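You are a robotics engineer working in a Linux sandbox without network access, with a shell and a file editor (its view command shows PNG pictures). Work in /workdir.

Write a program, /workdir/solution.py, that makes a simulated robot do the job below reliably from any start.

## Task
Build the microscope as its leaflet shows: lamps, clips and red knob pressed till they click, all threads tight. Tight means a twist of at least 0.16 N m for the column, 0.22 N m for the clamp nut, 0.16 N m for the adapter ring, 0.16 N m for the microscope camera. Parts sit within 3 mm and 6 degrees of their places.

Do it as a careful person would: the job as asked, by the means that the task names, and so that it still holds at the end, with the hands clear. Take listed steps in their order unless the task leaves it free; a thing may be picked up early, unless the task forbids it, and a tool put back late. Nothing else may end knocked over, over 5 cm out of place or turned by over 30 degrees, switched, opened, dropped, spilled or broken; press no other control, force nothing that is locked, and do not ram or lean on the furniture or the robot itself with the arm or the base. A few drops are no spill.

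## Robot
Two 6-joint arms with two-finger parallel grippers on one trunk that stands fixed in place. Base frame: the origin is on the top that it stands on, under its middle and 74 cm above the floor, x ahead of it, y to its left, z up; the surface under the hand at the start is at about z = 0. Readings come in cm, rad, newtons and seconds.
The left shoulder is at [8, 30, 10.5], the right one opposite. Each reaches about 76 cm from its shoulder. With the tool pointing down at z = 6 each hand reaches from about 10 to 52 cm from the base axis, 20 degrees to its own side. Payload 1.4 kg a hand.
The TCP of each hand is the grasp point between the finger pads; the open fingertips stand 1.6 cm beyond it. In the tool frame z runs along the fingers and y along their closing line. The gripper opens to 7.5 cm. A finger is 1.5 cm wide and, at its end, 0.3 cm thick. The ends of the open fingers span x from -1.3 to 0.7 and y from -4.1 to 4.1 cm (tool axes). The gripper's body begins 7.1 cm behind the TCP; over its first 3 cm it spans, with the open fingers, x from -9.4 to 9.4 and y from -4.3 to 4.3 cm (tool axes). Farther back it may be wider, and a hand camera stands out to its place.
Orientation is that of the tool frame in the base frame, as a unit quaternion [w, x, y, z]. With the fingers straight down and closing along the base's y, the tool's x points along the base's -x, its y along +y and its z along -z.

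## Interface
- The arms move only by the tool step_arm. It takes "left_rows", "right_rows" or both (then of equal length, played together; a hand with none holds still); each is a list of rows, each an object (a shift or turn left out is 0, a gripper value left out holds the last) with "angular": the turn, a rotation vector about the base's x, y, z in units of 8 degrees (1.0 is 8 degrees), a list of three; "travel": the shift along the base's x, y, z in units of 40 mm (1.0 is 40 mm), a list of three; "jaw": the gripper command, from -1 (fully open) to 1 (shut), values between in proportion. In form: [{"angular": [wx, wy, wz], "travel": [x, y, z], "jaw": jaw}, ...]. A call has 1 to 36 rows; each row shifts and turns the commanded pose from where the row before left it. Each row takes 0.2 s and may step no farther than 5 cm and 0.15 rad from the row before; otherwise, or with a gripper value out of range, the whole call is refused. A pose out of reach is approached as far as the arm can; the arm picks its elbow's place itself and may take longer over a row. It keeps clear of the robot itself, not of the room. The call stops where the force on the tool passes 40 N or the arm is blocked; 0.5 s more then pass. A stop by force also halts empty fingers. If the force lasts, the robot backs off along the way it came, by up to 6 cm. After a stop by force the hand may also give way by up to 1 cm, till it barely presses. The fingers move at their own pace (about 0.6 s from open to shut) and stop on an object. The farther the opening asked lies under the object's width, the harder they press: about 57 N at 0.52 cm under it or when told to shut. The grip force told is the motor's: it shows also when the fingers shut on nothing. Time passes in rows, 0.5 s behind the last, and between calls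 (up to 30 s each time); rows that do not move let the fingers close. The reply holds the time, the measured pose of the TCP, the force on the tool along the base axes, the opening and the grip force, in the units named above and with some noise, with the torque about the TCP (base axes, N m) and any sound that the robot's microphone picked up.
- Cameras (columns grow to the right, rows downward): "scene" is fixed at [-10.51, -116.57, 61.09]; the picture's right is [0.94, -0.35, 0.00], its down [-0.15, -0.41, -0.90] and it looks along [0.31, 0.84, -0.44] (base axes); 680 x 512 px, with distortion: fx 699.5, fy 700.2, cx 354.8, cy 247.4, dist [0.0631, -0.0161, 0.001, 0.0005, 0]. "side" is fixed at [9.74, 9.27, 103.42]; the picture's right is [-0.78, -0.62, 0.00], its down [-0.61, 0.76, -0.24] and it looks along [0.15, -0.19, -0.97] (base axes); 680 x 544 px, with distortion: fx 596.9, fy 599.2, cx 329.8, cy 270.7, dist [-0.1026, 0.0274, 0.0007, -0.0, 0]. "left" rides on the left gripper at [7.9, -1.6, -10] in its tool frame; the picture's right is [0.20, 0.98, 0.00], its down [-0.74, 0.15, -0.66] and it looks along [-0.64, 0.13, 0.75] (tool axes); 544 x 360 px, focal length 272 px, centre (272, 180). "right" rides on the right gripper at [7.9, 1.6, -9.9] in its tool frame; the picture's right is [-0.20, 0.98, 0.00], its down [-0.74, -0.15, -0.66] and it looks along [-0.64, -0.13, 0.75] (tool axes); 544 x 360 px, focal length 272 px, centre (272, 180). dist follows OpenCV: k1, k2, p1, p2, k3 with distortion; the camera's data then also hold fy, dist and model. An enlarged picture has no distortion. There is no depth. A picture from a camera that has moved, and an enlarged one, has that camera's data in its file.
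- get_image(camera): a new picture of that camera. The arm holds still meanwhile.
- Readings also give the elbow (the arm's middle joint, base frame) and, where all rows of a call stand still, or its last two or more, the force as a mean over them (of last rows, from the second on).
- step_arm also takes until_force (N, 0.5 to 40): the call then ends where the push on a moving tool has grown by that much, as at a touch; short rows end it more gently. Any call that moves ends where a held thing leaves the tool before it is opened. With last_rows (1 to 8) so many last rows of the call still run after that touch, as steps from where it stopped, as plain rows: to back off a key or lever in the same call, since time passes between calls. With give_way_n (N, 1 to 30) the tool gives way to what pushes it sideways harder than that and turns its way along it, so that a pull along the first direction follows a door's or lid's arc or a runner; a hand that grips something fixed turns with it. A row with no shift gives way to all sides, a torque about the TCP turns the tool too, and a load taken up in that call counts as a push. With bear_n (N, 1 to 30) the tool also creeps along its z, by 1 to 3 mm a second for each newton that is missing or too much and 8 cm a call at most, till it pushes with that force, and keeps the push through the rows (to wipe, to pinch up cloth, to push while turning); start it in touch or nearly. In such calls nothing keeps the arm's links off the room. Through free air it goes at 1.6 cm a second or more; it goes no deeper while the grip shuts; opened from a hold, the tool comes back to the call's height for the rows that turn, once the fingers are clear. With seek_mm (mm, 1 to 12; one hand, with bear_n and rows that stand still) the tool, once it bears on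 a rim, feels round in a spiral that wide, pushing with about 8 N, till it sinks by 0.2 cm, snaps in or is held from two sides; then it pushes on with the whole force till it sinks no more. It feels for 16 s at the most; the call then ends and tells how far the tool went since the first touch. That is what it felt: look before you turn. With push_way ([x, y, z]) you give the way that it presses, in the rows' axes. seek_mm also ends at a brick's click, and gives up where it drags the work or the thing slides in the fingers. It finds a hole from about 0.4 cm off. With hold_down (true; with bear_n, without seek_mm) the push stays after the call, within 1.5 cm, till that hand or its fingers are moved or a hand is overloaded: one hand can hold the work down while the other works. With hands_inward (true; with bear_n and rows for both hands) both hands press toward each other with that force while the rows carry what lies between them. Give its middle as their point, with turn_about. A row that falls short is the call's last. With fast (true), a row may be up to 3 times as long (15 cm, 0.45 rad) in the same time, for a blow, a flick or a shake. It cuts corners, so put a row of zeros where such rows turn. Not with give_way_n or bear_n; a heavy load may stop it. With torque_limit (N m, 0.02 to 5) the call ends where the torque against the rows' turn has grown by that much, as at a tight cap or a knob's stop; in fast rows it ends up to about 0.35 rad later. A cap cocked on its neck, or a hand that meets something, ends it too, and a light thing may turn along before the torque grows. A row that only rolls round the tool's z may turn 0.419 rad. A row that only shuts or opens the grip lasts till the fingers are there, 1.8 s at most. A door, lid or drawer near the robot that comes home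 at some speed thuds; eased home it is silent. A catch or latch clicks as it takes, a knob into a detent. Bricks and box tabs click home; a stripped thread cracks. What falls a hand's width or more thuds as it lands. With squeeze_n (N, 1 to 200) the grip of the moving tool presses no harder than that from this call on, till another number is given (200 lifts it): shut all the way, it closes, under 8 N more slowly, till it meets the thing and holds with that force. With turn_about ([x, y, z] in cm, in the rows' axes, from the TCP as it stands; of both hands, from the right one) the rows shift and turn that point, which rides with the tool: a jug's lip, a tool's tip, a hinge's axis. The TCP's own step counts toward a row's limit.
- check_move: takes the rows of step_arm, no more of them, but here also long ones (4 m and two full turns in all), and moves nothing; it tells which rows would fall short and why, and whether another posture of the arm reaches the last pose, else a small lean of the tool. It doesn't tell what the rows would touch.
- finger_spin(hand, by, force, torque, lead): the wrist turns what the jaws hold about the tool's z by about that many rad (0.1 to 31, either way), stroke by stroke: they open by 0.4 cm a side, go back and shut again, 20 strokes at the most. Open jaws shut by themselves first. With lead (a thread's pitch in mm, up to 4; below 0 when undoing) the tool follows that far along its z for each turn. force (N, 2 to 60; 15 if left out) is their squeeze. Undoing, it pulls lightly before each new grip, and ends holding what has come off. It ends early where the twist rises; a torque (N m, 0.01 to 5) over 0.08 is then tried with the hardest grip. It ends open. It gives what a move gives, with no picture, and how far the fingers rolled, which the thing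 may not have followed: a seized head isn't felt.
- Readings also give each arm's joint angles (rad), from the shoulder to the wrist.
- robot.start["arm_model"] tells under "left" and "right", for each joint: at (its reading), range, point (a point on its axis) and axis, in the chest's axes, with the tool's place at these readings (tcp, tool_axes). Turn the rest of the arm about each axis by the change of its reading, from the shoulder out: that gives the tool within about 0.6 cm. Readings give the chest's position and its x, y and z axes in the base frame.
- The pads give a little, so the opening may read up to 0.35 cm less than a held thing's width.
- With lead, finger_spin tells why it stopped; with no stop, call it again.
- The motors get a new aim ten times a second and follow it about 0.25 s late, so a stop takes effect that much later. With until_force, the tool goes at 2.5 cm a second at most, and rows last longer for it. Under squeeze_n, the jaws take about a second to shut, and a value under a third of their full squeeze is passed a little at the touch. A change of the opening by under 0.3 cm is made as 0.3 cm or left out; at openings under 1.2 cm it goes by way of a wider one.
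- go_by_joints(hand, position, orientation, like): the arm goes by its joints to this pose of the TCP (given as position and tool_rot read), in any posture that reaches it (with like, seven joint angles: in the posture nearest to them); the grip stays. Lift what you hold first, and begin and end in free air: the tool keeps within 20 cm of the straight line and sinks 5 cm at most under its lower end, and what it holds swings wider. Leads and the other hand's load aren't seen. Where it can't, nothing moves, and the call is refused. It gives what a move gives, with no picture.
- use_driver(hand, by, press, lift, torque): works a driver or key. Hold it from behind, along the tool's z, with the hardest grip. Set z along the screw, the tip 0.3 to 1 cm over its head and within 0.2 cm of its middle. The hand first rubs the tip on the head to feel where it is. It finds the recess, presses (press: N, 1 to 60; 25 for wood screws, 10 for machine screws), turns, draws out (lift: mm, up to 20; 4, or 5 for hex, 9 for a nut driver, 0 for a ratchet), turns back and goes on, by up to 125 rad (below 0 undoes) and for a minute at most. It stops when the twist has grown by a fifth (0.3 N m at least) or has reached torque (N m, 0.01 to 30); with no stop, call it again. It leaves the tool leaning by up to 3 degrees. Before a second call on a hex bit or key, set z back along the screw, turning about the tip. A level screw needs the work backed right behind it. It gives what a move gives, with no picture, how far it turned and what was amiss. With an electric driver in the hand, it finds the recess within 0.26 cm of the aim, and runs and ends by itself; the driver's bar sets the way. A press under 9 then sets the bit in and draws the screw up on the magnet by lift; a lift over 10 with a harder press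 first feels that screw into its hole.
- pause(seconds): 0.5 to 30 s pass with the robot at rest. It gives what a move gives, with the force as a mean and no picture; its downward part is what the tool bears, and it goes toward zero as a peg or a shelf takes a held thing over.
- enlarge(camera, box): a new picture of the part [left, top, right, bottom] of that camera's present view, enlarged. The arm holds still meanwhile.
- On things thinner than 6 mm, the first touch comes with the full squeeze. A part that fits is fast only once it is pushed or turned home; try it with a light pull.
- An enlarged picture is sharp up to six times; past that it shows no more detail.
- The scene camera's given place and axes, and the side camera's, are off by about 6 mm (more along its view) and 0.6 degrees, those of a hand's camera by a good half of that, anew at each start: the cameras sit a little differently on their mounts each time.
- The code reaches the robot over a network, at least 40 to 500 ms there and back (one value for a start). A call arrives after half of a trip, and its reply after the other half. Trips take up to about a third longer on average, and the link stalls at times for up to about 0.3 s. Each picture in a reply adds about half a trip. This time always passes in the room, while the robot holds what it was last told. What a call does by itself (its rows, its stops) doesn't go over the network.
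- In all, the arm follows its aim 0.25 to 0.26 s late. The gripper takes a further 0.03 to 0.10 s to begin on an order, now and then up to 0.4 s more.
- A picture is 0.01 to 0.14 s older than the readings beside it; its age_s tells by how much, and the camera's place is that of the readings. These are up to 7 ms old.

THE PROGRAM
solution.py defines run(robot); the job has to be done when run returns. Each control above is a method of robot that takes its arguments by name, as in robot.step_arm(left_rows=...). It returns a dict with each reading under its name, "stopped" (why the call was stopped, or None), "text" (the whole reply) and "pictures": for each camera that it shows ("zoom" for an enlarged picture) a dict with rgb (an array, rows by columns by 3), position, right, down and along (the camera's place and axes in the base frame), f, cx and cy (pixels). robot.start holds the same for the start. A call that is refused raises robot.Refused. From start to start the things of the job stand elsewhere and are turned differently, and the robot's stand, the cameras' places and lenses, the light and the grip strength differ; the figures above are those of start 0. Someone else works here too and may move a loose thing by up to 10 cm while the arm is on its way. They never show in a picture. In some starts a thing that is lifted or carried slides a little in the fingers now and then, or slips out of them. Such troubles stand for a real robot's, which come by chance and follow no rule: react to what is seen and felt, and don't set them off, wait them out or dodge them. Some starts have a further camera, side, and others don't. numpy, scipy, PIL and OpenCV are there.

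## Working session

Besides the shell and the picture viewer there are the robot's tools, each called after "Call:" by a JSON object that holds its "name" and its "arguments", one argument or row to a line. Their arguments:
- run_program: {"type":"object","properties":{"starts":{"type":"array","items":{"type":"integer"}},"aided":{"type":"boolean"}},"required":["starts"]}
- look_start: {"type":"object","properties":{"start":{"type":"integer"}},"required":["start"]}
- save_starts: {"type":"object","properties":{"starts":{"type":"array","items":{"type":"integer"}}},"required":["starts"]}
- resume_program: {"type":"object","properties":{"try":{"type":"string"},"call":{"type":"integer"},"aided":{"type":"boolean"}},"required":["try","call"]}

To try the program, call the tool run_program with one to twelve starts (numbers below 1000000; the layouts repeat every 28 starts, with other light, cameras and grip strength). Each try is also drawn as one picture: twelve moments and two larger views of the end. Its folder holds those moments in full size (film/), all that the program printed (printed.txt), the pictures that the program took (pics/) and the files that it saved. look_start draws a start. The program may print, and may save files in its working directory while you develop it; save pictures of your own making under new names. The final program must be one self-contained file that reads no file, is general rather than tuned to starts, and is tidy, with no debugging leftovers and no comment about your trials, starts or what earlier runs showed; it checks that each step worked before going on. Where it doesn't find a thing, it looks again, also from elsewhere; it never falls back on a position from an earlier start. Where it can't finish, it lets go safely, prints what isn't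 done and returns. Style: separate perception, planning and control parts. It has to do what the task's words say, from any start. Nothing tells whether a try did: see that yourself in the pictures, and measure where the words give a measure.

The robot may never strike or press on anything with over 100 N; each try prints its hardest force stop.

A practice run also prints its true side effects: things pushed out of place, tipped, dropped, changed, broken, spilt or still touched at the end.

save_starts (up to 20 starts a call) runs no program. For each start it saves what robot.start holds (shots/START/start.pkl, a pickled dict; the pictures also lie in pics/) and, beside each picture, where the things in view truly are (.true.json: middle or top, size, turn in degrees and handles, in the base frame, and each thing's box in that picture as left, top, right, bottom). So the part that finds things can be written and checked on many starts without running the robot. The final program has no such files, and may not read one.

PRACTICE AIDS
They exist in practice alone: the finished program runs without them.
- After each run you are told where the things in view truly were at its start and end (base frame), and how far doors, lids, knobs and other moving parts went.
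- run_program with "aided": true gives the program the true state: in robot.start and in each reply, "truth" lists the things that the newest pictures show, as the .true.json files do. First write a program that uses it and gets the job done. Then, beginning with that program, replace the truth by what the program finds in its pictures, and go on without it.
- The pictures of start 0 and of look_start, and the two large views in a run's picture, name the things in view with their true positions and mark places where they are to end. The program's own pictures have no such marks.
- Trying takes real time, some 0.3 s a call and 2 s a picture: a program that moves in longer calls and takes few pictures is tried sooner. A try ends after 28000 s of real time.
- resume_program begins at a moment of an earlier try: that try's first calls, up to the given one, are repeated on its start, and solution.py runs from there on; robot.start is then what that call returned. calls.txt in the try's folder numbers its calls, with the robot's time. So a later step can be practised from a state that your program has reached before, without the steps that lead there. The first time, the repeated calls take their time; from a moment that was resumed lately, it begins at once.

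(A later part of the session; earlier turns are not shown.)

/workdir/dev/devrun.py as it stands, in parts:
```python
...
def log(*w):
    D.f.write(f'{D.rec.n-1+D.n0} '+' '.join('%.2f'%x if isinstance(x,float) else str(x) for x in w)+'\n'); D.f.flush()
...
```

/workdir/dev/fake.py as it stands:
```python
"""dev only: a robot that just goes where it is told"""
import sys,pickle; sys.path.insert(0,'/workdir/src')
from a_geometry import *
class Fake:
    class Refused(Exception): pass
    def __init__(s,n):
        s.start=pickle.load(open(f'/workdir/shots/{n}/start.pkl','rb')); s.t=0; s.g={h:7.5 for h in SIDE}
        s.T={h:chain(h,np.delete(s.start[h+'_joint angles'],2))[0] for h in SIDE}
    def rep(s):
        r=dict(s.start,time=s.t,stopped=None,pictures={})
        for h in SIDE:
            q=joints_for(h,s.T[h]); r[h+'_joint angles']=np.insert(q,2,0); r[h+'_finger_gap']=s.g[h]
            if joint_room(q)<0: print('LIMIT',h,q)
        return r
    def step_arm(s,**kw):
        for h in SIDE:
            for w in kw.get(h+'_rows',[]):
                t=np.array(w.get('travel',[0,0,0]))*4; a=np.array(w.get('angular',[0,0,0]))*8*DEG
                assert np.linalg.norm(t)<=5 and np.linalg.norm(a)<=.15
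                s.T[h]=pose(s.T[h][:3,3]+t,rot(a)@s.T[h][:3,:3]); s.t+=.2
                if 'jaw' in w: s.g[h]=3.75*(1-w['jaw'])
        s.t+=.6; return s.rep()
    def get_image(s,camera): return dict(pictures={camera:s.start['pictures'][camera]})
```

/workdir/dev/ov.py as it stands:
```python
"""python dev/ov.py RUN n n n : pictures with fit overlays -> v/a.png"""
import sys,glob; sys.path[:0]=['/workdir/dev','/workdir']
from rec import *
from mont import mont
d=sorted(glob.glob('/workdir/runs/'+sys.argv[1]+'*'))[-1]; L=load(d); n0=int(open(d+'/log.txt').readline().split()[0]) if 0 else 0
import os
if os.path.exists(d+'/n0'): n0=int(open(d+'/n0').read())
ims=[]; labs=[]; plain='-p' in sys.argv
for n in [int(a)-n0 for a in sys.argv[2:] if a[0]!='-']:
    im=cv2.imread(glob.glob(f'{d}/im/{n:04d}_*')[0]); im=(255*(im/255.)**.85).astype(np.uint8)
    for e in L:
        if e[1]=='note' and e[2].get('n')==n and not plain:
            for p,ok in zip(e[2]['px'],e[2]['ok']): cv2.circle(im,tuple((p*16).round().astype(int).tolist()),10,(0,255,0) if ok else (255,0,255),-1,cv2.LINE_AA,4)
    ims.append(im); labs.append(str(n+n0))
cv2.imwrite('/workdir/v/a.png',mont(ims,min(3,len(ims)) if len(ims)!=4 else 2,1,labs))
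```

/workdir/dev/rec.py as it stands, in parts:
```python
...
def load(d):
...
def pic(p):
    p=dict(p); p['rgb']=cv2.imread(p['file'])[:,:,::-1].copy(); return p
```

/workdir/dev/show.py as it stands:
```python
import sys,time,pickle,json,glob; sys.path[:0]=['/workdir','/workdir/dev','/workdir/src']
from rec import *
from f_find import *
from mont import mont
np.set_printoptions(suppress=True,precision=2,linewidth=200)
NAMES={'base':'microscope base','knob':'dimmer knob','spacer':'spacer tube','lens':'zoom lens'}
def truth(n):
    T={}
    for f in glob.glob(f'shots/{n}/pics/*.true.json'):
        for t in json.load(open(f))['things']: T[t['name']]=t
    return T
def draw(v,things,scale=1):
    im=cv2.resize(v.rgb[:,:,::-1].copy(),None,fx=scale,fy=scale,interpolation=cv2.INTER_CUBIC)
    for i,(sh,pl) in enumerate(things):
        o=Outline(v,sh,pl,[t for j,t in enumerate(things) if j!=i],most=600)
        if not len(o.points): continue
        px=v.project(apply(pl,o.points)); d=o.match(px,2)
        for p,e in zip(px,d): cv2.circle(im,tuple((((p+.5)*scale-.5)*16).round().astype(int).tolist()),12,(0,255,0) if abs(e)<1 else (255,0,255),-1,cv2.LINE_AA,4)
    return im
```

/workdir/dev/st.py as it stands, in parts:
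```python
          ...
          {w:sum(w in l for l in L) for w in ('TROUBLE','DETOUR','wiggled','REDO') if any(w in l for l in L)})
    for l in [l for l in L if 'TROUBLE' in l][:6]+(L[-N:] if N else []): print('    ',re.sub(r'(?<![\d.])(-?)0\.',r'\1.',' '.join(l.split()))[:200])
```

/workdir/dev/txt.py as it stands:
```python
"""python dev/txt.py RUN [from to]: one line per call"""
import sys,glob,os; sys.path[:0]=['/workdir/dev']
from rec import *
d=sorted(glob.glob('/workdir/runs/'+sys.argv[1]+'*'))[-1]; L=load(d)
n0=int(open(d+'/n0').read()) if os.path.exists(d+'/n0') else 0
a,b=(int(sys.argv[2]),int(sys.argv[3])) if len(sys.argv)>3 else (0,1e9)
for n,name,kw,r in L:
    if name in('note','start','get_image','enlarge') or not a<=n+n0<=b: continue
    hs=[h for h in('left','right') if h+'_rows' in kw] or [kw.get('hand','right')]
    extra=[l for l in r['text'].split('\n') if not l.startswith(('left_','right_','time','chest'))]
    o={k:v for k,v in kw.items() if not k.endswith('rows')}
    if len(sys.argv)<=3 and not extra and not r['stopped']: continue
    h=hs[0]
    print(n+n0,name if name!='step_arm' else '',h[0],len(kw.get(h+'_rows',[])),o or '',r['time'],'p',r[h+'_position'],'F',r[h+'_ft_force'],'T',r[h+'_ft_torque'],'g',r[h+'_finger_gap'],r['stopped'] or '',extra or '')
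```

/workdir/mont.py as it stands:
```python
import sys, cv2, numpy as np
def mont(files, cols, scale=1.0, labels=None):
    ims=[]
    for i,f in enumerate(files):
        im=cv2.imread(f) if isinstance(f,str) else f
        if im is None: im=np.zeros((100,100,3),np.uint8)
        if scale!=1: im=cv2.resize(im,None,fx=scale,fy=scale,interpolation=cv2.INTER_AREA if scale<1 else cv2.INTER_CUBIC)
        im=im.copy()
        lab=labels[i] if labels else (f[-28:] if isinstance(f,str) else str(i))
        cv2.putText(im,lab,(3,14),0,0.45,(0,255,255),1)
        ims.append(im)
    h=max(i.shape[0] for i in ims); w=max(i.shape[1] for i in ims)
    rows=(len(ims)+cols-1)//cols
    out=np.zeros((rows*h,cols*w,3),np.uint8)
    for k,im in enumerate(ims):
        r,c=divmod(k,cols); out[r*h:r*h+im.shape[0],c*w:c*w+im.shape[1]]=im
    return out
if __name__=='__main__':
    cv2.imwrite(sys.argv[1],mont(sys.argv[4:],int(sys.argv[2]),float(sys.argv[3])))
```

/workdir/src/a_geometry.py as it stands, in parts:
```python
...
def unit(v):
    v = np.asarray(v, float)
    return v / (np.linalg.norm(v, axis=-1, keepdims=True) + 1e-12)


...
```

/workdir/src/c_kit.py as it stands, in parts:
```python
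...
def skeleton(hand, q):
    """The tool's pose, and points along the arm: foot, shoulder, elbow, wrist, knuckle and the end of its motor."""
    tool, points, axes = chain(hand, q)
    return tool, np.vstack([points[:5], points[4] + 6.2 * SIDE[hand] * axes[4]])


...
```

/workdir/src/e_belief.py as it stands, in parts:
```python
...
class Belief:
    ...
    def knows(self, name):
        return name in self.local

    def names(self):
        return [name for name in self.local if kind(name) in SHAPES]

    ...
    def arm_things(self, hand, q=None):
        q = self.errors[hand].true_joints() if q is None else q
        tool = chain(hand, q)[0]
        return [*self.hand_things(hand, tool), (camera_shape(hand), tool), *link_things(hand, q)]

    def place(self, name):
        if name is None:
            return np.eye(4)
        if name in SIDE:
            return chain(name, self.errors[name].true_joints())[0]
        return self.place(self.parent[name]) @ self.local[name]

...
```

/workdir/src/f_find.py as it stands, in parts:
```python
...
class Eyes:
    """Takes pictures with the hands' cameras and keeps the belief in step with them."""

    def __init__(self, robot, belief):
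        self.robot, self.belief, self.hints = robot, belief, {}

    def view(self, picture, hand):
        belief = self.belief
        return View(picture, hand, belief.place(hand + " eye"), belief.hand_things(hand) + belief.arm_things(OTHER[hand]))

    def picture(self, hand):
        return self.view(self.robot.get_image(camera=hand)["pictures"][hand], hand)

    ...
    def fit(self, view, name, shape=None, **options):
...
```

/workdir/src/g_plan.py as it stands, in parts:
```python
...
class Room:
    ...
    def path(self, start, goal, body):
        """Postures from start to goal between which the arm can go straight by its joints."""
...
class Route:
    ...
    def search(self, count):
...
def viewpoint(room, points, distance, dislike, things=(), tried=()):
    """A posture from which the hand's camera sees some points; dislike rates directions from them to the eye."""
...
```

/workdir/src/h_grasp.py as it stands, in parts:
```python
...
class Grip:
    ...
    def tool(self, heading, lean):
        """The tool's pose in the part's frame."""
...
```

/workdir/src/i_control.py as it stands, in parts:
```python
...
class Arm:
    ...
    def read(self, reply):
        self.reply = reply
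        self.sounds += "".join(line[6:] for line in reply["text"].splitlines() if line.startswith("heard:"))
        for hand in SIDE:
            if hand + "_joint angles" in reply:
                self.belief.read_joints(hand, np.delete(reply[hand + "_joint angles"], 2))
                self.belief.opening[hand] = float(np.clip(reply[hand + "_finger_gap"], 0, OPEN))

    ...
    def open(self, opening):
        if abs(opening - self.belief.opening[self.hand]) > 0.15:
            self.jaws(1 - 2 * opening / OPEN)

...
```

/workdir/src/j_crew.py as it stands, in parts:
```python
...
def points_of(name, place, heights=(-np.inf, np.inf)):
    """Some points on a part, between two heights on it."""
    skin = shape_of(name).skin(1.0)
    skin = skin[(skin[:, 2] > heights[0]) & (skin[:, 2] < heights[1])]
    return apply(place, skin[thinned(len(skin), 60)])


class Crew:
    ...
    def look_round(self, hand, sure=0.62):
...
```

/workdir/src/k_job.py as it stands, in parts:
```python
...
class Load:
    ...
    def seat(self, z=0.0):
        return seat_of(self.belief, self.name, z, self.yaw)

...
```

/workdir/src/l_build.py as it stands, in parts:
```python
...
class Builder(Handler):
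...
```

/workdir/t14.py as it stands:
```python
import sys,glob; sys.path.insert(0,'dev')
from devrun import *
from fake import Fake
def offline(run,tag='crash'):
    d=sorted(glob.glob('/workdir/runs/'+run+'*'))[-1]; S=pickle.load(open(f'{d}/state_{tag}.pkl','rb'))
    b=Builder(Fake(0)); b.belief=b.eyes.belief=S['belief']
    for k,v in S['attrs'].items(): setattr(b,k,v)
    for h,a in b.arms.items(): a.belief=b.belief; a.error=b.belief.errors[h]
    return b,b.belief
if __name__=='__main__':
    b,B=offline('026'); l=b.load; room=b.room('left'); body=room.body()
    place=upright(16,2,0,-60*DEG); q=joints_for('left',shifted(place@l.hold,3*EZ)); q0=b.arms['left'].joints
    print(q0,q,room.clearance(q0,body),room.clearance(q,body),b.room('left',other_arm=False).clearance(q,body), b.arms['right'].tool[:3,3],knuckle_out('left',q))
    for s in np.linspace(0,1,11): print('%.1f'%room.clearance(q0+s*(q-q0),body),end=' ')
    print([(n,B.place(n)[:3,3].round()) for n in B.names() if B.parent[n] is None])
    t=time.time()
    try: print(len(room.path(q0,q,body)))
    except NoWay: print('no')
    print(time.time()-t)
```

```bash
cd /workdir && cat > dev/lg.py <<'EOF'
"""python dev/lg.py RUN[_startS] [from to] [-a|-q] [-g REGEX]: log with fits folded (only doubtful ones unless -a)"""
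import sys,glob,re
V=sys.argv[1:]; G=None
if '-g' in V: i=V.index('-g'); G=V[i+1]; del V[i:i+2]
def rundir(r): return sorted(glob.glob('/workdir/runs/'+(r.replace('.','_start') if '.' in r else r+'*')))[-1]
d=rundir(V[0]); A=[a for a in V[1:] if a[0]!='-']
a,b=(int(A[0]),int(A[1])) if A else (0,1e9); buf=''
for l in open(d+'/log.txt'):
    w=l.split()
    if not w[0].isdigit() or not a<=int(w[0])<=b or G and not re.search(G,l): continue
    if w[1]=='fit':
        if '-a' in V or 'BAD' in l and '-q' not in V: buf+=' | '+w[0]+' '.join(w[2:]).replace('BAD','X')
    else:
        if buf: print('  ',buf[:500]); buf=''
        print(re.sub(r'(?<![\d.])(-?)0\.',r'\1.',' '.join(w))[:260])
if buf: print('  ',buf[:500])
EOF
sed -i "s#sorted(glob.glob('/workdir/runs/'+sys.argv\[1\]+'\*'))#sorted(glob.glob('/workdir/runs/'+(sys.argv[1].replace('.','_start') if '.' in sys.argv[1] else sys.argv[1]+'*')))#" dev/ov.py dev/txt.py
sed -i "s#sorted(glob.glob('/workdir/runs/'+run+'\*'))#sorted(glob.glob('/workdir/runs/'+(run.replace('.','_start') if '.' in run else run+'*')))#" dev/devrun.py t14.py
python dev/lg.py 029.4 95 165 -q; python dev/lg.py 029.2 15 45 -q
```

```text
95 at grasp [ .05 .01 .09 -.26 .03 .14]
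96 width .95 1.14
98 in hand True [ . .15 .1 1.63 -.58 .18] force [ .2 .3 -.3]
101 remeasured right 1 [ .72 -.27 1.74 -1.84 -1.17 . ]
104 remeasured left 1 [ .71 -.27 1.76 -1.49 .13 .19]
108 aligned [ .03 .06 1.17 -.01 -.13 .02]
109 lowered .00 [-.04 -.08 .52 -.01 .03 .05] [-.7 -1. 2.8]
110 nudged [-.04 -.13 -.04 -.22 -.27 .13] [.45 .42 3.7 ]
112 squaring [ . -. -.04 .11 -.49 . ]
113 push 10 [-.43 -.49 9.42] [ .06 -.05 -.14 .01 -.57 .08] None
114 push 15 [-.09 -.59 14.59] [ .08 -.05 -.19 .06 -.67 .09] None
115 push 20 [ .78 .42 18.38] [ .14 -.09 -.22 -.08 -.88 .07] None
116 push 24 [ .07 .1 22.1 ] [ .18 -.07 -.27 -.02 -.98 .04] None
117 push 28 [-.25 .24 25.66] [ .29 -.27 -.51 -.56 -1.29 .05] None
121 let go [ .03 .07 -.04 .41 -.69 -.01]
123 END clip 1 [ .03 -.01 -.03 .77 -1.02 -.28]
123 REDO clip 1
125 TAKE clip 1 right 14.00 114.00 .42 (0, 0)
131 at grasp [ .09 -.03 -.01 .03 .01 -.1 ]
132 width .95 1.14
134 remeasured right 1 [-. .04 -.07 -.4 .63 -.07]
136 remeasured left 1 [ . .04 -.07 .24 .56 -.24]
138 squaring [ . .04 -.07 .28 .2 -.25]
139 push 10 [-1.47 .08 9.47] [ .01 -.05 -.22 -.34 .25 -.1 ] None
140 push 15 [-1.32 -.17 14.43] [ .03 -.11 -.27 -.47 .24 -.08] None
141 push 20 [-1.4 -.57 18.75] [ .06 -.14 -.35 -.49 .16 .02] None
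142 push 24 [-.93 -.44 22.89] [ .09 -.2 -.4 -.6 .13 .02] None
143 push 28 [-1.17 -.81 25.03] [ .14 -.37 -.78 -1.2 -.08 .04] None
147 let go [-.08 -.05 -.14 -.34 .39 -.03]
149 END clip 1 [-.01 .01 -.03 .8 -1.02 -.29]
149 REDO clip 1
151 TAKE clip 1 right 14.00 114.00 .42 (0, 0)
157 at grasp [ .12 .02 -.01 -.02 -.19 .01]
158 width .95 1.14
160 remeasured right 1 [ .01 .03 -.06 -.48 .41 -.19]
162 remeasured left 1 [ .01 .04 -.07 .23 .24 -.39]
164 squaring [ .01 .03 -.06 .26 -.15 -.4 ]
165 push 10 [-.13 -.13 11.29] [ .07 -.08 -.19 .24 -.13 -.22] None
20 SAVED survey
22 TAKE knob left 14.00 288.00 .40 (0, 0)
28 at grasp [ .05 -.05 -.02 .06 .04 .3 ]
29 width 2.10 2.22
31 in hand True [ .05 -.09 . .08 -.19 .31] force [-.1 .4 -1.3]
34 remeasured left 1 [-.06 .21 1.67 .39 .39 .68]
34 no way to watch
34 no way to watch
34 no way to watch
36 remeasured right 0 [-.07 .24 1.69 .38 .42 .74]
42 aligned [ .06 -.06 1.56 -.09 -.15 -.28]
43 lowered .14 [-.08 -.03 .79 -.07 -.04 -.28] [ . -.9 2.7]
44 nudged [-.04 -.01 .82 -.1 -.65 -.12] [ 1.09 -1.28 5.01]
45 wiggled [-.06 -.01 .84 . .01 -.18] [ 1.4 -1.9 4.5]
```

```bash
cd /workdir && cat > t16.py <<'EOF'
import sys,glob; sys.path.insert(0,'/workdir/dev')
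from rec import *
for d in sorted(glob.glob('/workdir/runs/'+sys.argv[1]+'*')):
  n0=int(open(d+'/n0').read()) if os.path.exists(d+'/n0') else 0
  print(d[-10:],[(n+n0,l[7:60]) for n,name,kw,r in load(d) if name!='note' for l in r['text'].split('\n') if l.startswith('heard')])
EOF
python t16.py 029; python dev/lg.py 029.1 0 300 -g 'push|nudged|lowered|END|TAKE' | cut -c1-90; python dev/lg.py 029.2 31 42 -a;  python dev/ov.py 029.2 33 34 36 61 62
```

```text
029_start1 [(46, 'snap'), (120, 'snap'), (159, 'snap'), (231, 'snap'), (295, 'snap')]
029_start2 []
029_start3 [(47, 'snap'), (108, 'snap'), (142, 'snap'), (179, 'snap'), (266, 'snap')]
029_start4 [(51, 'snap'), (110, 'snap')]
22 TAKE knob left 14.00 336.00 .40 (0, 0)
44 lowered .14 [ .01 .01 .13 -.09 -.41 .14] [ 1.1 -1.5 2.1]
45 push 10 [.38 .08 9.98] [-.01 -.08 -.06 -.34 -.34 -.06] None
46 push 15 [-.71 2.03 12.88] [-.04 -.11 -.27 -.47 -.24 -.06] snap None
52 END knob [-.05 .05 .04 .36 .38 -. ]
54 TAKE plate right 28.00 60.00 -.10 (0, 0)
78 lowered .50 [ .12 .01 .68 .17 -.4 .04] [.9 .3 . ]
79 lowered .50 [ .12 .01 .68 .17 -.4 .04] [ 1.2 -1. 1.3]
84 END plate [-.03 -.03 .01 .07 -.16 . ]
86 TAKE clip 1 right 21.00 66.00 .42 (0, 0)
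115 lowered .00 [ .01 -.02 .44 .32 .42 -.11] [ .6 -.4 .6]
116 nudged [ . -.03 .13 .22 .38 -. ] [1.36 1.26 4.53]
119 push 10 [-.51 -.13 7.96] [-.01 -.1 .02 .46 .75 -.01] None
120 push 15 [ .33 .57 12.91] [ .04 -.17 -.18 .16 .58 .06] snap None
126 END clip 1 [ .01 .03 -.04 .35 1.15 .92]
128 TAKE clip 2 right 21.00 66.00 .42 (0, 0)
152 lowered .00 [-.01 .05 .61 .26 .52 -.34] [-.7 -.2 2.8]
153 nudged [-.03 .01 .33 .43 .9 -.32] [.64 .55 1.16]
157 push 10 [.22 .14 8.46] [ .07 -.08 .03 .13 .88 -.23] None
158 push 15 [-.2 .23 12.46] [ .04 -.13 -.04 -.07 .91 -.21] None
159 push 20 [-.15 -.01 15.79] [ .06 -.17 -.15 -.3 .68 -.24] snap None
165 END clip 2 [-.02 .08 -.73 .26 -. -.4 ]
167 TAKE lamp 1 right 35.00 84.00 .95 (0, 0)
195 lowered .10 [ . .13 .74 .4 .3 -.03] [-.2 .1 .6]
196 nudged [ .07 .04 .14 .01 .43 -.21] [.64 1.49 1.03]
199 push 10 [.45 1.2 7.53] [ .04 -.05 .03 -.24 .63 -. ] None
200 push 15 [-.43 .6 11.93] [ .09 -.23 -.08 -.66 .63 .22] None
201 push 20 [-.69 .05 16.44] [ .12 -.35 -.19 -.94 .61 .29] None
202 push 24 [-.32 .37 20. ] [ .23 -.44 -.39 -1.17 .36 .3 ] None
203 push 28 [ .34 1.46 23.49] [ .27 -.55 -.54 -1.48 .29 .37] None
209 END lamp 1 [ .02 -.01 .14 2.1 -.78 .75]
212 TAKE lamp 1 left 14.00 84.00 .95 (0, 0)
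227 push 10 [-.43 -.64 10.24] [-.06 -.14 -.12 1.58 -.78 -.09] None
228 push 15 [-1.08 .58 14.1 ] [-.04 -.1 -.15 1.58 -.77 -.13] None
229 push 20 [-.31 -.08 19.24] [-.05 -.14 -.23 1.4 -.66 .01] None
230 push 24 [-1.57 1.63 22.46] [-.09 -.21 -.4 1.15 -.44 -.02] None
231 push 28 [ .53 -2.46 26.43] [-.24 -.29 -.65 .8 .09 .53] snap None
237 END lamp 1 [ .04 .02 -.05 -.08 -.21 .15]
239 TAKE lamp 2 right 35.00 84.00 .95 (0, 0)
261 lowered .10 [ .09 .04 .21 .16 -.32 -.16] [-1.4 -1.6 .1]
264 push 10 [.12 .56 8.77] [-.1 -.13 .04 -.07 -.08 .19] None
265 push 15 [ .2 .03 13.91] [-.04 -.19 -.03 -.32 -.32 .19] None
266 push 20 [ .86 .35 17.74] [ .01 -.41 -.22 -.88 -.64 .37] None
267 push 24 [ .78 .5 20.48] [ .15 -.62 -.63 -1.48 -1.03 .33] None
268 push 28 [ .57 -.44 22.94] [ .16 -.78 -.81 -1.92 -1.26 .41] None
274 END lamp 2 [.01 .06 .11 2.12 .72 .43]
276 TAKE lamp 2 right 14.00 96.00 .95 (0, 0)
291 push 10 [-.53 .44 9.76] [-.01 -.12 .01 1.61 2.14 .02] None
292 push 15 [-1.28 -.24 14.62] [-.01 -.14 -.07 1.42 2.01 .03] None
293 push 20 [-.05 .56 19.34] [ .02 -.14 -.11 1.63 2.09 .14] None
294 push 24 [-.97 -.52 22.73] [ .08 -.26 -.27 1.1 1.75 .15] None
295 push 28 [ .61 4.03 25.98] [ .16 -.37 -.76 .49 1.29 -1.04] snap None
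    | 31l knob 219 0.93/1.0
31 in hand True [ .05 -.09 . .08 -.19 .31] force [-.1 .4 -1.3]
    | 33l tray 118 0.56/2.4 X | 33l column 64 0.78/2.4 | 33l focus arm 300 0.90/2.2 | 33l monitor 201 0.94/1.9 | 33l lamp 1 90 0.93/1.6 | 33l lamp 2 44 1.00/0.9 | 33l washer 23 0.61/0.6 X | 33l knob 48 0.77/0.7 | 34l base 300 0.93/2.8 | 34l knob 188 0.87/0.6
34 remeasured left 1 [-.06 .21 1.67 .39 .39 .68]
34 no way to watch
34 no way to watch
34 no way to watch
    | 35r tray 168 0.93/1.8 | 35r base 129 0.70/1.9 | 35r focus arm 300 0.86/0.8 | 35r monitor 201 0.62/2.8 X | 35r lamp 1 103 0.96/0.9 | 35r lamp 2 107 0.98/0.9 | 35r plate 19 0.68/0.9 X | 35r clip 1 58 0.91/0.2 | 35r clip 2 64 0.91/0.2 | 35r washer 40 0.38/0.6 X | 36r base 300 0.45/1.7 X
36 remeasured right 0 [-.07 .24 1.69 .38 .42 .74]
    | 38l base 298 0.97/3.3 | 38l knob 216 0.89/0.4 | 39r base 300 0.40/0.9 X | 39r knob 20 1.00/2.0 X
42 aligned [ .06 -.06 1.56 -.09 -.15 -.28]Traceback (most recent call last):
  File "/workdir/dev/ov.py", line 10, in <module>
    im=cv2.imread(glob.glob(f'{d}/im/{n:04d}_*')[0]); im=(255*(im/255.)**.85).astype(np.uint8)
                  ~~~~~~~~~~~~~~~~~~~~~~~~~~~~~~^^^
IndexError: list index out of range
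```

View /workdir/v/a.png

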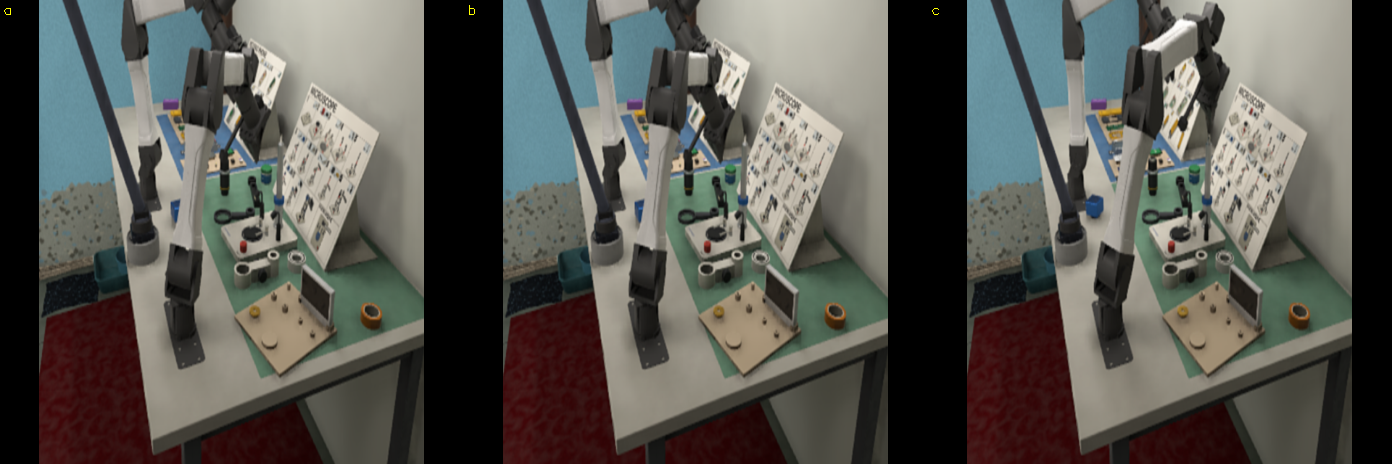

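```bash
cd /workdir && python dev/lg.py 029.1 600 740 -q | cut -c1-100; grep -n "fit . lens" runs/029_start3/log.txt | awk '{print $1,$3,$6,$7}' | cut -d: -f2 | tail -32 | tr '\n' '|'
```

```text
605 at grasp [-.04 -.03 .07 -.16 -.03 .04]
606 width 3.39 3.60
608 in hand True [ .04 -.06 .08 .05 -.49 -.32] force [ .2 -1. -2.5]
611 remeasured right 1 [ .18 .22 8.74 .97 .57 -.56]
614 remeasured left 1 [ .1 .21 8.82 .97 .61 -.42]
622 aligned [-.03 -.04 6.03 .06 .25 .17]
623 lowered 4.69 [-.07 .02 5.11 .29 .46 .16] [1.3 .3 .5]
624 nudged [-. -.03 4.56 -.39 -.18 .02] [-.12 -.39 -1.47]
625 lowered 3.04 [ .06 .05 3.19 -.16 .03 -.11] [4.4 4.1 1.8]
626 lowered 1.52 [ .03 .1 1.65 -.09 .1 -.23] [1. 1.5 .3]
627 lowered .00 [ .05 .08 .16 -.12 .06 -.22] [ .4 .5 -1.2]
629 squaring [ .04 .04 .14 -.16 .01 -.14]
632 let go [ .04 .04 .14 -.16 .01 -.14] snap
634 END focus arm [ .03 .11 .13 1.47 -.31 .09]
634 SAVED focus arm
636 TAKE screen bracket left .00 36.00 .25 (0, 0)
642 at grasp [ .06 .06 .02 .15 -.02 -. ]
643 width 3.16 3.40
645 in hand False [ .1 .07 -.14 .18 -.08 -.07] force [-1. .4 -.6]
645 DETOUR [40. 18. .] -90.00 None
648 remeasured left 1 [-26.95 -1.98 -16.65 .64 .07 8.41]
652 aside [ .03 .19 -.07 .34 -.07 -.22]
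659 TAKE screen bracket right 35.00 144.00 .25 (0, 0)
667 at grasp [-.15 .07 -.05 -.17 -.07 .03]
668 width 3.16 3.40
670 in hand True [ .22 -.1 -.02 -.82 -.44 .18] force [-.4 . .1]
673 remeasured right 1 [-.23 -.44 4.08 -.36 .08 .45]
676 remeasured left 1 [-.05 -.46 4.14 -.59 .18 .37]
681 aligned [ .03 -.04 1.95 -.58 -.41 .01]
682 lowered .69 [ .08 .1 .66 .08 -.1 -.07] [ .1 . -.9]
683 lowered .00 [ .05 .11 .21 .3 .15 -.14] [.3 .9 1.4]
685 squaring [ .03 .08 .17 .28 .08 -.06]
688 let go [ .03 .08 .17 .28 .08 -.06] snap
690 END screen bracket [-.01 .1 .38 .67 8.22 -.08]
690 REDO screen bracket
692 TAKE screen bracket right 28.00 144.00 .25 (0, 0)
700 at grasp [ .02 .03 .12 -.14 .09 -.02]
701 width 3.20 3.40
703 remeasured right 0 [-.06 .1 .35 .78 8.06 -.22]
706 remeasured left 1 [-.11 -.08 .45 .86 8.69 -2.53]
707 lowered .00 [-.11 -.09 .25 .33 .67 -.47] [-3. -1.6 -.3]
709 squaring [-.02 .03 .28 .1 .83 -.77]
717 squaring [-.08 .01 .21 .17 1.44 .05]
720 let go [-.08 .01 .21 .17 1.44 .05] snap
722 END screen bracket [-.04 .05 .29 .83 7.85 -.26]
722 REDO screen bracket
724 TAKE screen bracket right 28.00 144.00 .25 (0, 0)
731 at grasp [.05 .03 .09 .04 .11 .02]
732 width 3.16 3.40
734 remeasured right 1 [-.33 .43 .29 4.6 7.87 -1.06]
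736 remeasured left 1 [-.17 .31 .42 3.94 7.53 -1.94]
737 lowered .00 [-.17 .29 .3 .86 .94 -.26] [-2.4 -1.7 -.3]
739 squaring [-.21 .31 .3 .84 1.05 -.28]
```

```bash
cd /workdir && grep -a "lens\|fit . screen" runs/029_start3/log.txt | awk '{print $1,$3,$4,$(NF-1),$NF}' | tail -32 | tr '\n' '|'; echo; python dev/lg.py 029.3 0 700 -g 'TAKE|SAVED s|REDO' | cut -c1-60 | tr '\n' '|'; python - <<'EOF'
import sys; sys.path.insert(0,'/workdir')
from t14 import *
b,B=offline('029.3','survey'); print([(n,B.place(n)[:3,3].round()) for n in B.names() if B.parent[n] is None], [n for n in ON_TABLE if not B.knows(n)])
EOF
```

```text
8 l screen 238 0.93/2.3|10 l screen 215 0.90/0.9|12 l screen 210 0.93/1.9|15 r screen 176 0.99/0.9|20 lens [36.85 27.67 4.77]|25 l screen 300 0.88/2.6|35 l screen 39 0.92/1.0|67 r screen 71 0.93/1.2|94 r screen 300 0.91/0.6|161 r screen 246 0.92/2.4|222 r screen 160 0.88/2.1|248 r screen 166 0.91/1.1|307 r screen 233 0.95/0.9|413 r screen 147 0.98/1.6|448 l screen 181 0.89/2.5|484 l screen 171 0.92/1.7|554 r screen 66 1.00/1.9|591 l screen 0.05/1.2 BAD|592 l screen 0.05/2.2 BAD|594 r screen 0.00/0.0 BAD|595 r screen 0.00/0.0 BAD|
22 SAVED survey|24 TAKE knob left 14.00 336.00 .40 (0, 0)|55 TAKE plate right 14.00 48.00 -.10 (0, 0)|82 TAKE clip 1 right 14.00 90.00 .42 (0, 0)|116 TAKE clip 2 right 21.00 66.00 .42 (0, 0)|150 TAKE lamp 1 right 35.00 84.00 .95 (0, 0)|187 TAKE lamp 2 right .00 72.00 .95 (0, 0)|219 REDO lamp 2|221 TAKE lamp 2 right 14.00 96.00 .95 (0, 0)|245 REDO lamp 2|247 TAKE lamp 2 right 14.00 96.00 .95 (0, 0)|274 TAKE column right 28.00 96.00 15.50 (0, 0)|412 TAKE collar right 35.00 72.00 .25 (0, 0)|447 TAKE lamp bracket left 42.00 60.00 .25 (0, 0)|483 TAKE spacer left 49.00 336.00 2.60 (0, 0)|520 SAVED spacer|522 TAKE ring light right 21.00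 12.00 .95 (0, 0)|553 TAKE focus arm right 35.00 108.00 2.00 (0, 0)|590 TAKE screen bracket left 7.00 36.00 .25 (0, 0)|[('base', array([32., -8.,  0.])), ('collar', array([15.,  6., -0.])), ('screen bracket', array([42., 20., -0.])), ('camera', array([10., 15., -0.])), ('spacer', array([31., 18.,  0.])), ('lamp bracket', array([36.,  7.,  0.])), ('nut', array([24., 22.,  0.])), ('adapter', array([24., 30.,  0.])), ('focus arm', array([ 30., -21.,  -0.])), ('knob', array([35., 18., -0.])), ('tray', array([ 28., -39.,   0.])), ('ring light', array([ 41., -23.,  -0.]))] ['lens']
```

```bash
cd /workdir && cat > dev/replay.py <<'EOF'
"""dev only: feed recorded replies back to the program"""
import sys,glob; sys.path[:0]=['/workdir/dev','/workdir']
from devrun import *
from rec import load,pic
def rundir(r): return sorted(glob.glob('/workdir/runs/'+(r.replace('.','_start') if '.' in r else r+'*')))[-1]
class Done(Exception): pass
class Tape:
    def __init__(s,run):
        s.d=rundir(run); s.L={n:(name,kw,r) for n,name,kw,r in load(s.d) if name!='note'}; s.n0=int(open(s.d+'/n0').read()) if os.path.exists(s.d+'/n0') else 0
    def state(s,tag):
        """a Builder as it was at a checkpoint (or at the start)"""
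        class R: start=s.L[0][2]
        if tag is None: s.n=0; s.b=Builder(R); return s.b
        S=pickle.load(open(f'{s.d}/state_{tag}.pkl','rb')); s.n=S['call']; R.start=s.L[s.n-s.n0][2]; b=s.b=Builder(R,S['belief'])
        for k,v in S['attrs'].items(): setattr(b,k,v)
        return b
    def view(s,n):
        """the picture of call n, with the joints read up to there"""
        for k in range(s.n+1,n+1): s.b.arms['left'].read(s.L[k-s.n0][2])
        s.n=n; name,kw,r=s.L[n-s.n0]; return s.b.eyes.view(pic(list(r['pictures'].values())[0]),kw['camera'])
    def pictures(s,a,b): return [n+s.n0 for n,(name,kw,r) in s.L.items() if a<=n+s.n0<=b and name in('get_image','enlarge')]
EOF
cat > t17.py <<'EOF'
import sys; sys.path.insert(0,'dev')
from replay import *
from show import draw
from mont import mont
import f_find
T=Tape('029.3'); b=T.state(None); B=b.belief; ims=[]
ol=f_find.likeness
def lk(fit,shape,around=()):
    m=ol(fit,shape,around)
    if shape is SHAPES['lens']: print('   lens',fit.place[:3,3],fit.count,'%.2f %.2f'%(fit.share,m)); last.append(fit.place)
    return m
f_find.likeness=lk
for n in T.pictures(0,22):
    v=T.view(n); b.eyes.picture=lambda h:v; last=[]; b.look_round(v.hand); print(n,v.hand,len(B.names()))
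    if last: ims.append(draw(v,[(SHAPES['lens'],last[0])]))
cv2.imwrite('v/a.png',mont(ims[-6:],3,.8,list('abcdef')))
EOF
python t17.py
```

```text
   lens [28.29  6.76  0.  ] 70 0.31 0.09
4 left 2
   lens [30.72 18.11  0.  ] 93 0.35 0.16
   lens [36.84 27.7   0.05] 55 0.80 0.36
   lens [10.9  25.6  -0.02] 110 0.35 0.22
6 left 5
   lens [23.99 18.3  -0.  ] 150 0.17 0.11
   lens [22.19 18.12  0.  ] 149 0.12 0.06
8 left 7
   lens [23.29 28.57 -0.01] 222 0.27 0.13
   lens [21.43 25.73 -0.01] 240 0.23 0.09
   lens [33.25 18.82 -0.03] 216 0.19 0.09
10 left 8
12 left 9
   lens [ 23.54 -32.41   0.01] 205 0.18 0.07
   lens [ 23.49 -32.52   0.  ] 205 0.18 0.06
15 right 10
   lens [ 16.82 -32.42   0.  ] 135 0.15 0.06
   lens [ 35.42 -23.09   0.  ] 202 0.16 0.07
17 right 20
   lens [ 34.75 -49.44   0.  ] 167 0.09 0.04
   lens [ 34.56 -53.82   0.  ] 225 0.07 0.04
   lens [ 38.98 -53.82   0.  ] 193 0.09 0.07
20 right 20
   lens [ 8.68 29.09  0.  ] 61 0.40 0.16
   lens [11.85 28.7   0.01] 72 0.38 0.12
22 left 20
```

View /workdir/v/a.png

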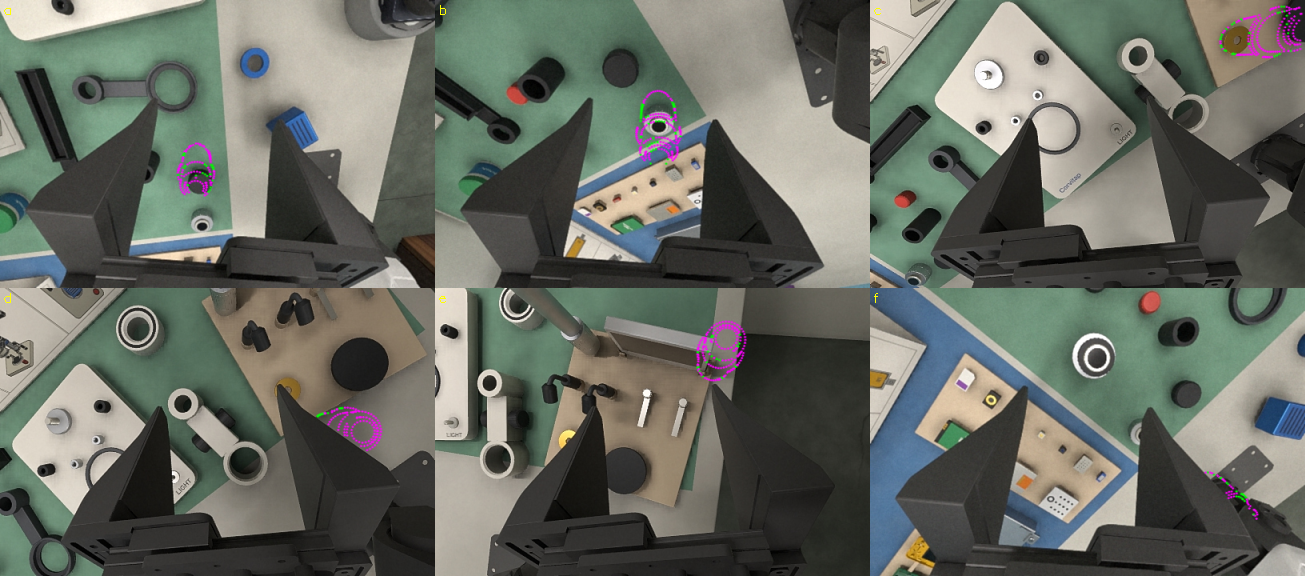

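```bash
cd /workdir && python dev/ov.py 029.2 34 36 57 58 && cat > t15.py <<'EOF'
from t14 import *
b,B=offline('029.2'); l=b.load; hand='right'; points=points_of('knob',l.seat(1))
room=b.room(hand,swept=b.swept,apart=4.0); first=unit(B.place('left eye')[:3,3]-points.mean(0))
things=B.things(['knob'])+B.arm_things('left')
print(b.arms['left'].tool[:3,3],b.arms['right'].tool[:3,3],l.yaw/DEG, skeleton('left',b.arms['left'].joints)[1].round())
t=time.time()
q=viewpoint(room,points,20,lambda way:3*(way@first)**2+2*abs(way[2]-.4),things,[]); print(q,time.time()-t)
EOF
python t15.py 2>&1 | tail -9
```

```text
left 2 56/56  0.0s
left 5 86/38 2.2 0.5s
right 2 0/0  0.0s
left 3 85/73 3.0 0.2s
left 2 0/0  0.0s
right 2 1/1  0.0sTraceback (most recent call last):
  File "/workdir/dev/ov.py", line 10, in <module>
    im=cv2.imread(glob.glob(f'{d}/im/{n:04d}_*')[0]); im=(255*(im/255.)**.85).astype(np.uint8)
                  ~~~~~~~~~~~~~~~~~~~~~~~~~~~~~~^^^
IndexError: list index out of range
```

View /workdir/v/a.png

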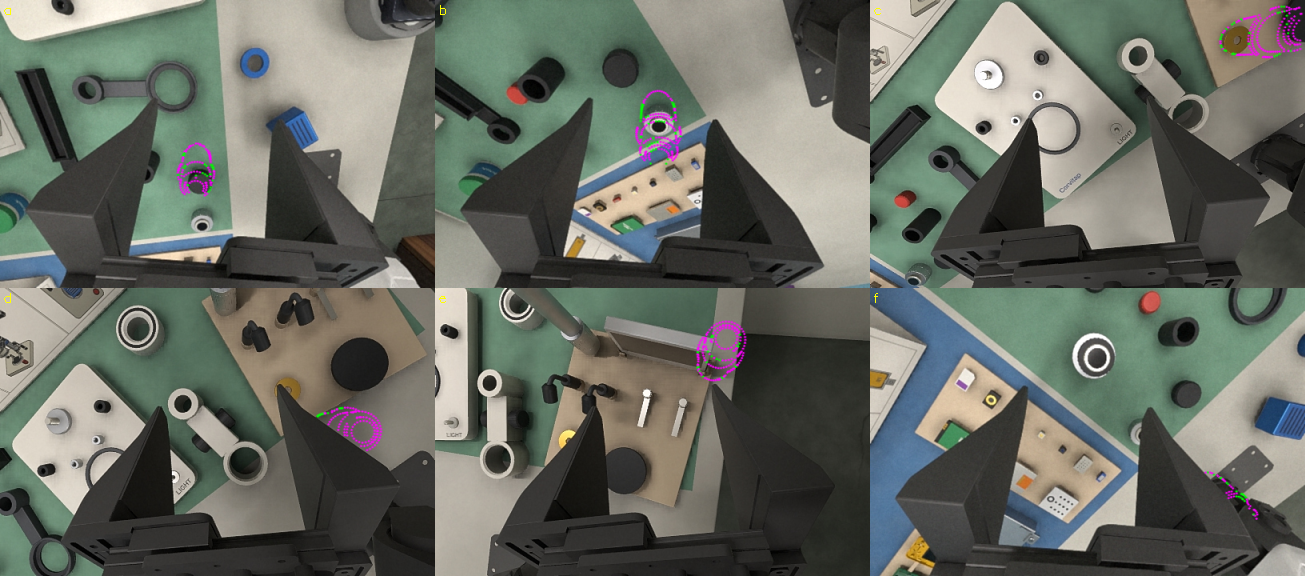

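```bash
cd /workdir && python - <<'EOF'
p='dev/ov.py'; s=open(p).read()
s=s.replace("ims=[]; labs=[]","""if os.path.exists('/workdir/v/a.png'): os.remove('/workdir/v/a.png')
P=sorted(e[0] for e in L if e[1] in('get_image','enlarge')); used=[]
ims=[]; labs=[]""")
s=s.replace("    im=cv2.imread(","    n=min([k for k in P if k not in used],key=lambda k:abs(k-n-.1)); used.append(n)\n    im=cv2.imread(")
s=s.replace("else 2,1,labs)","else 2,1 if len(ims)<3 else .8,labs)")
open(p,'w').write(s)
EOF
python dev/ov.py 029.2 34 36 57; cat > t15.py <<'EOF'
from t14 import *
b,B=offline('029.2'); l=b.load; hand='right'; points=points_of('knob',l.seat(1))
room=b.room(hand,swept=b.swept,apart=4.0); first=unit(B.place('left eye')[:3,3]-points.mean(0))
things=B.things(['knob'])+B.arm_things('left')
print(b.arms['left'].tool[:3,3],b.arms['right'].tool[:3,3],l.yaw/DEG, skeleton('left',b.arms['left'].joints)[1].round())
t=time.time()
q=viewpoint(room,points,20,lambda way:3*(way@first)**2+2*abs(way[2]-.4),things,[]); print(q,time.time()-t)
EOF
python t15.py 2>&1 | tail -9
```

```text
[ 24.28 -13.62   5.02] [ 27.55 -46.15  15.23] 36.0 [[  6.  30.   0.]
 [  7.  28.  10.]
 [ 14.  11.  29.]
 [ 24. -13.  30.]
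 [ 24. -14.  22.]
 [ 26. -19.  23.]]
[ 2.33 -0.6   2.47  1.23  2.62  1.52] 1.1131107807159424
```

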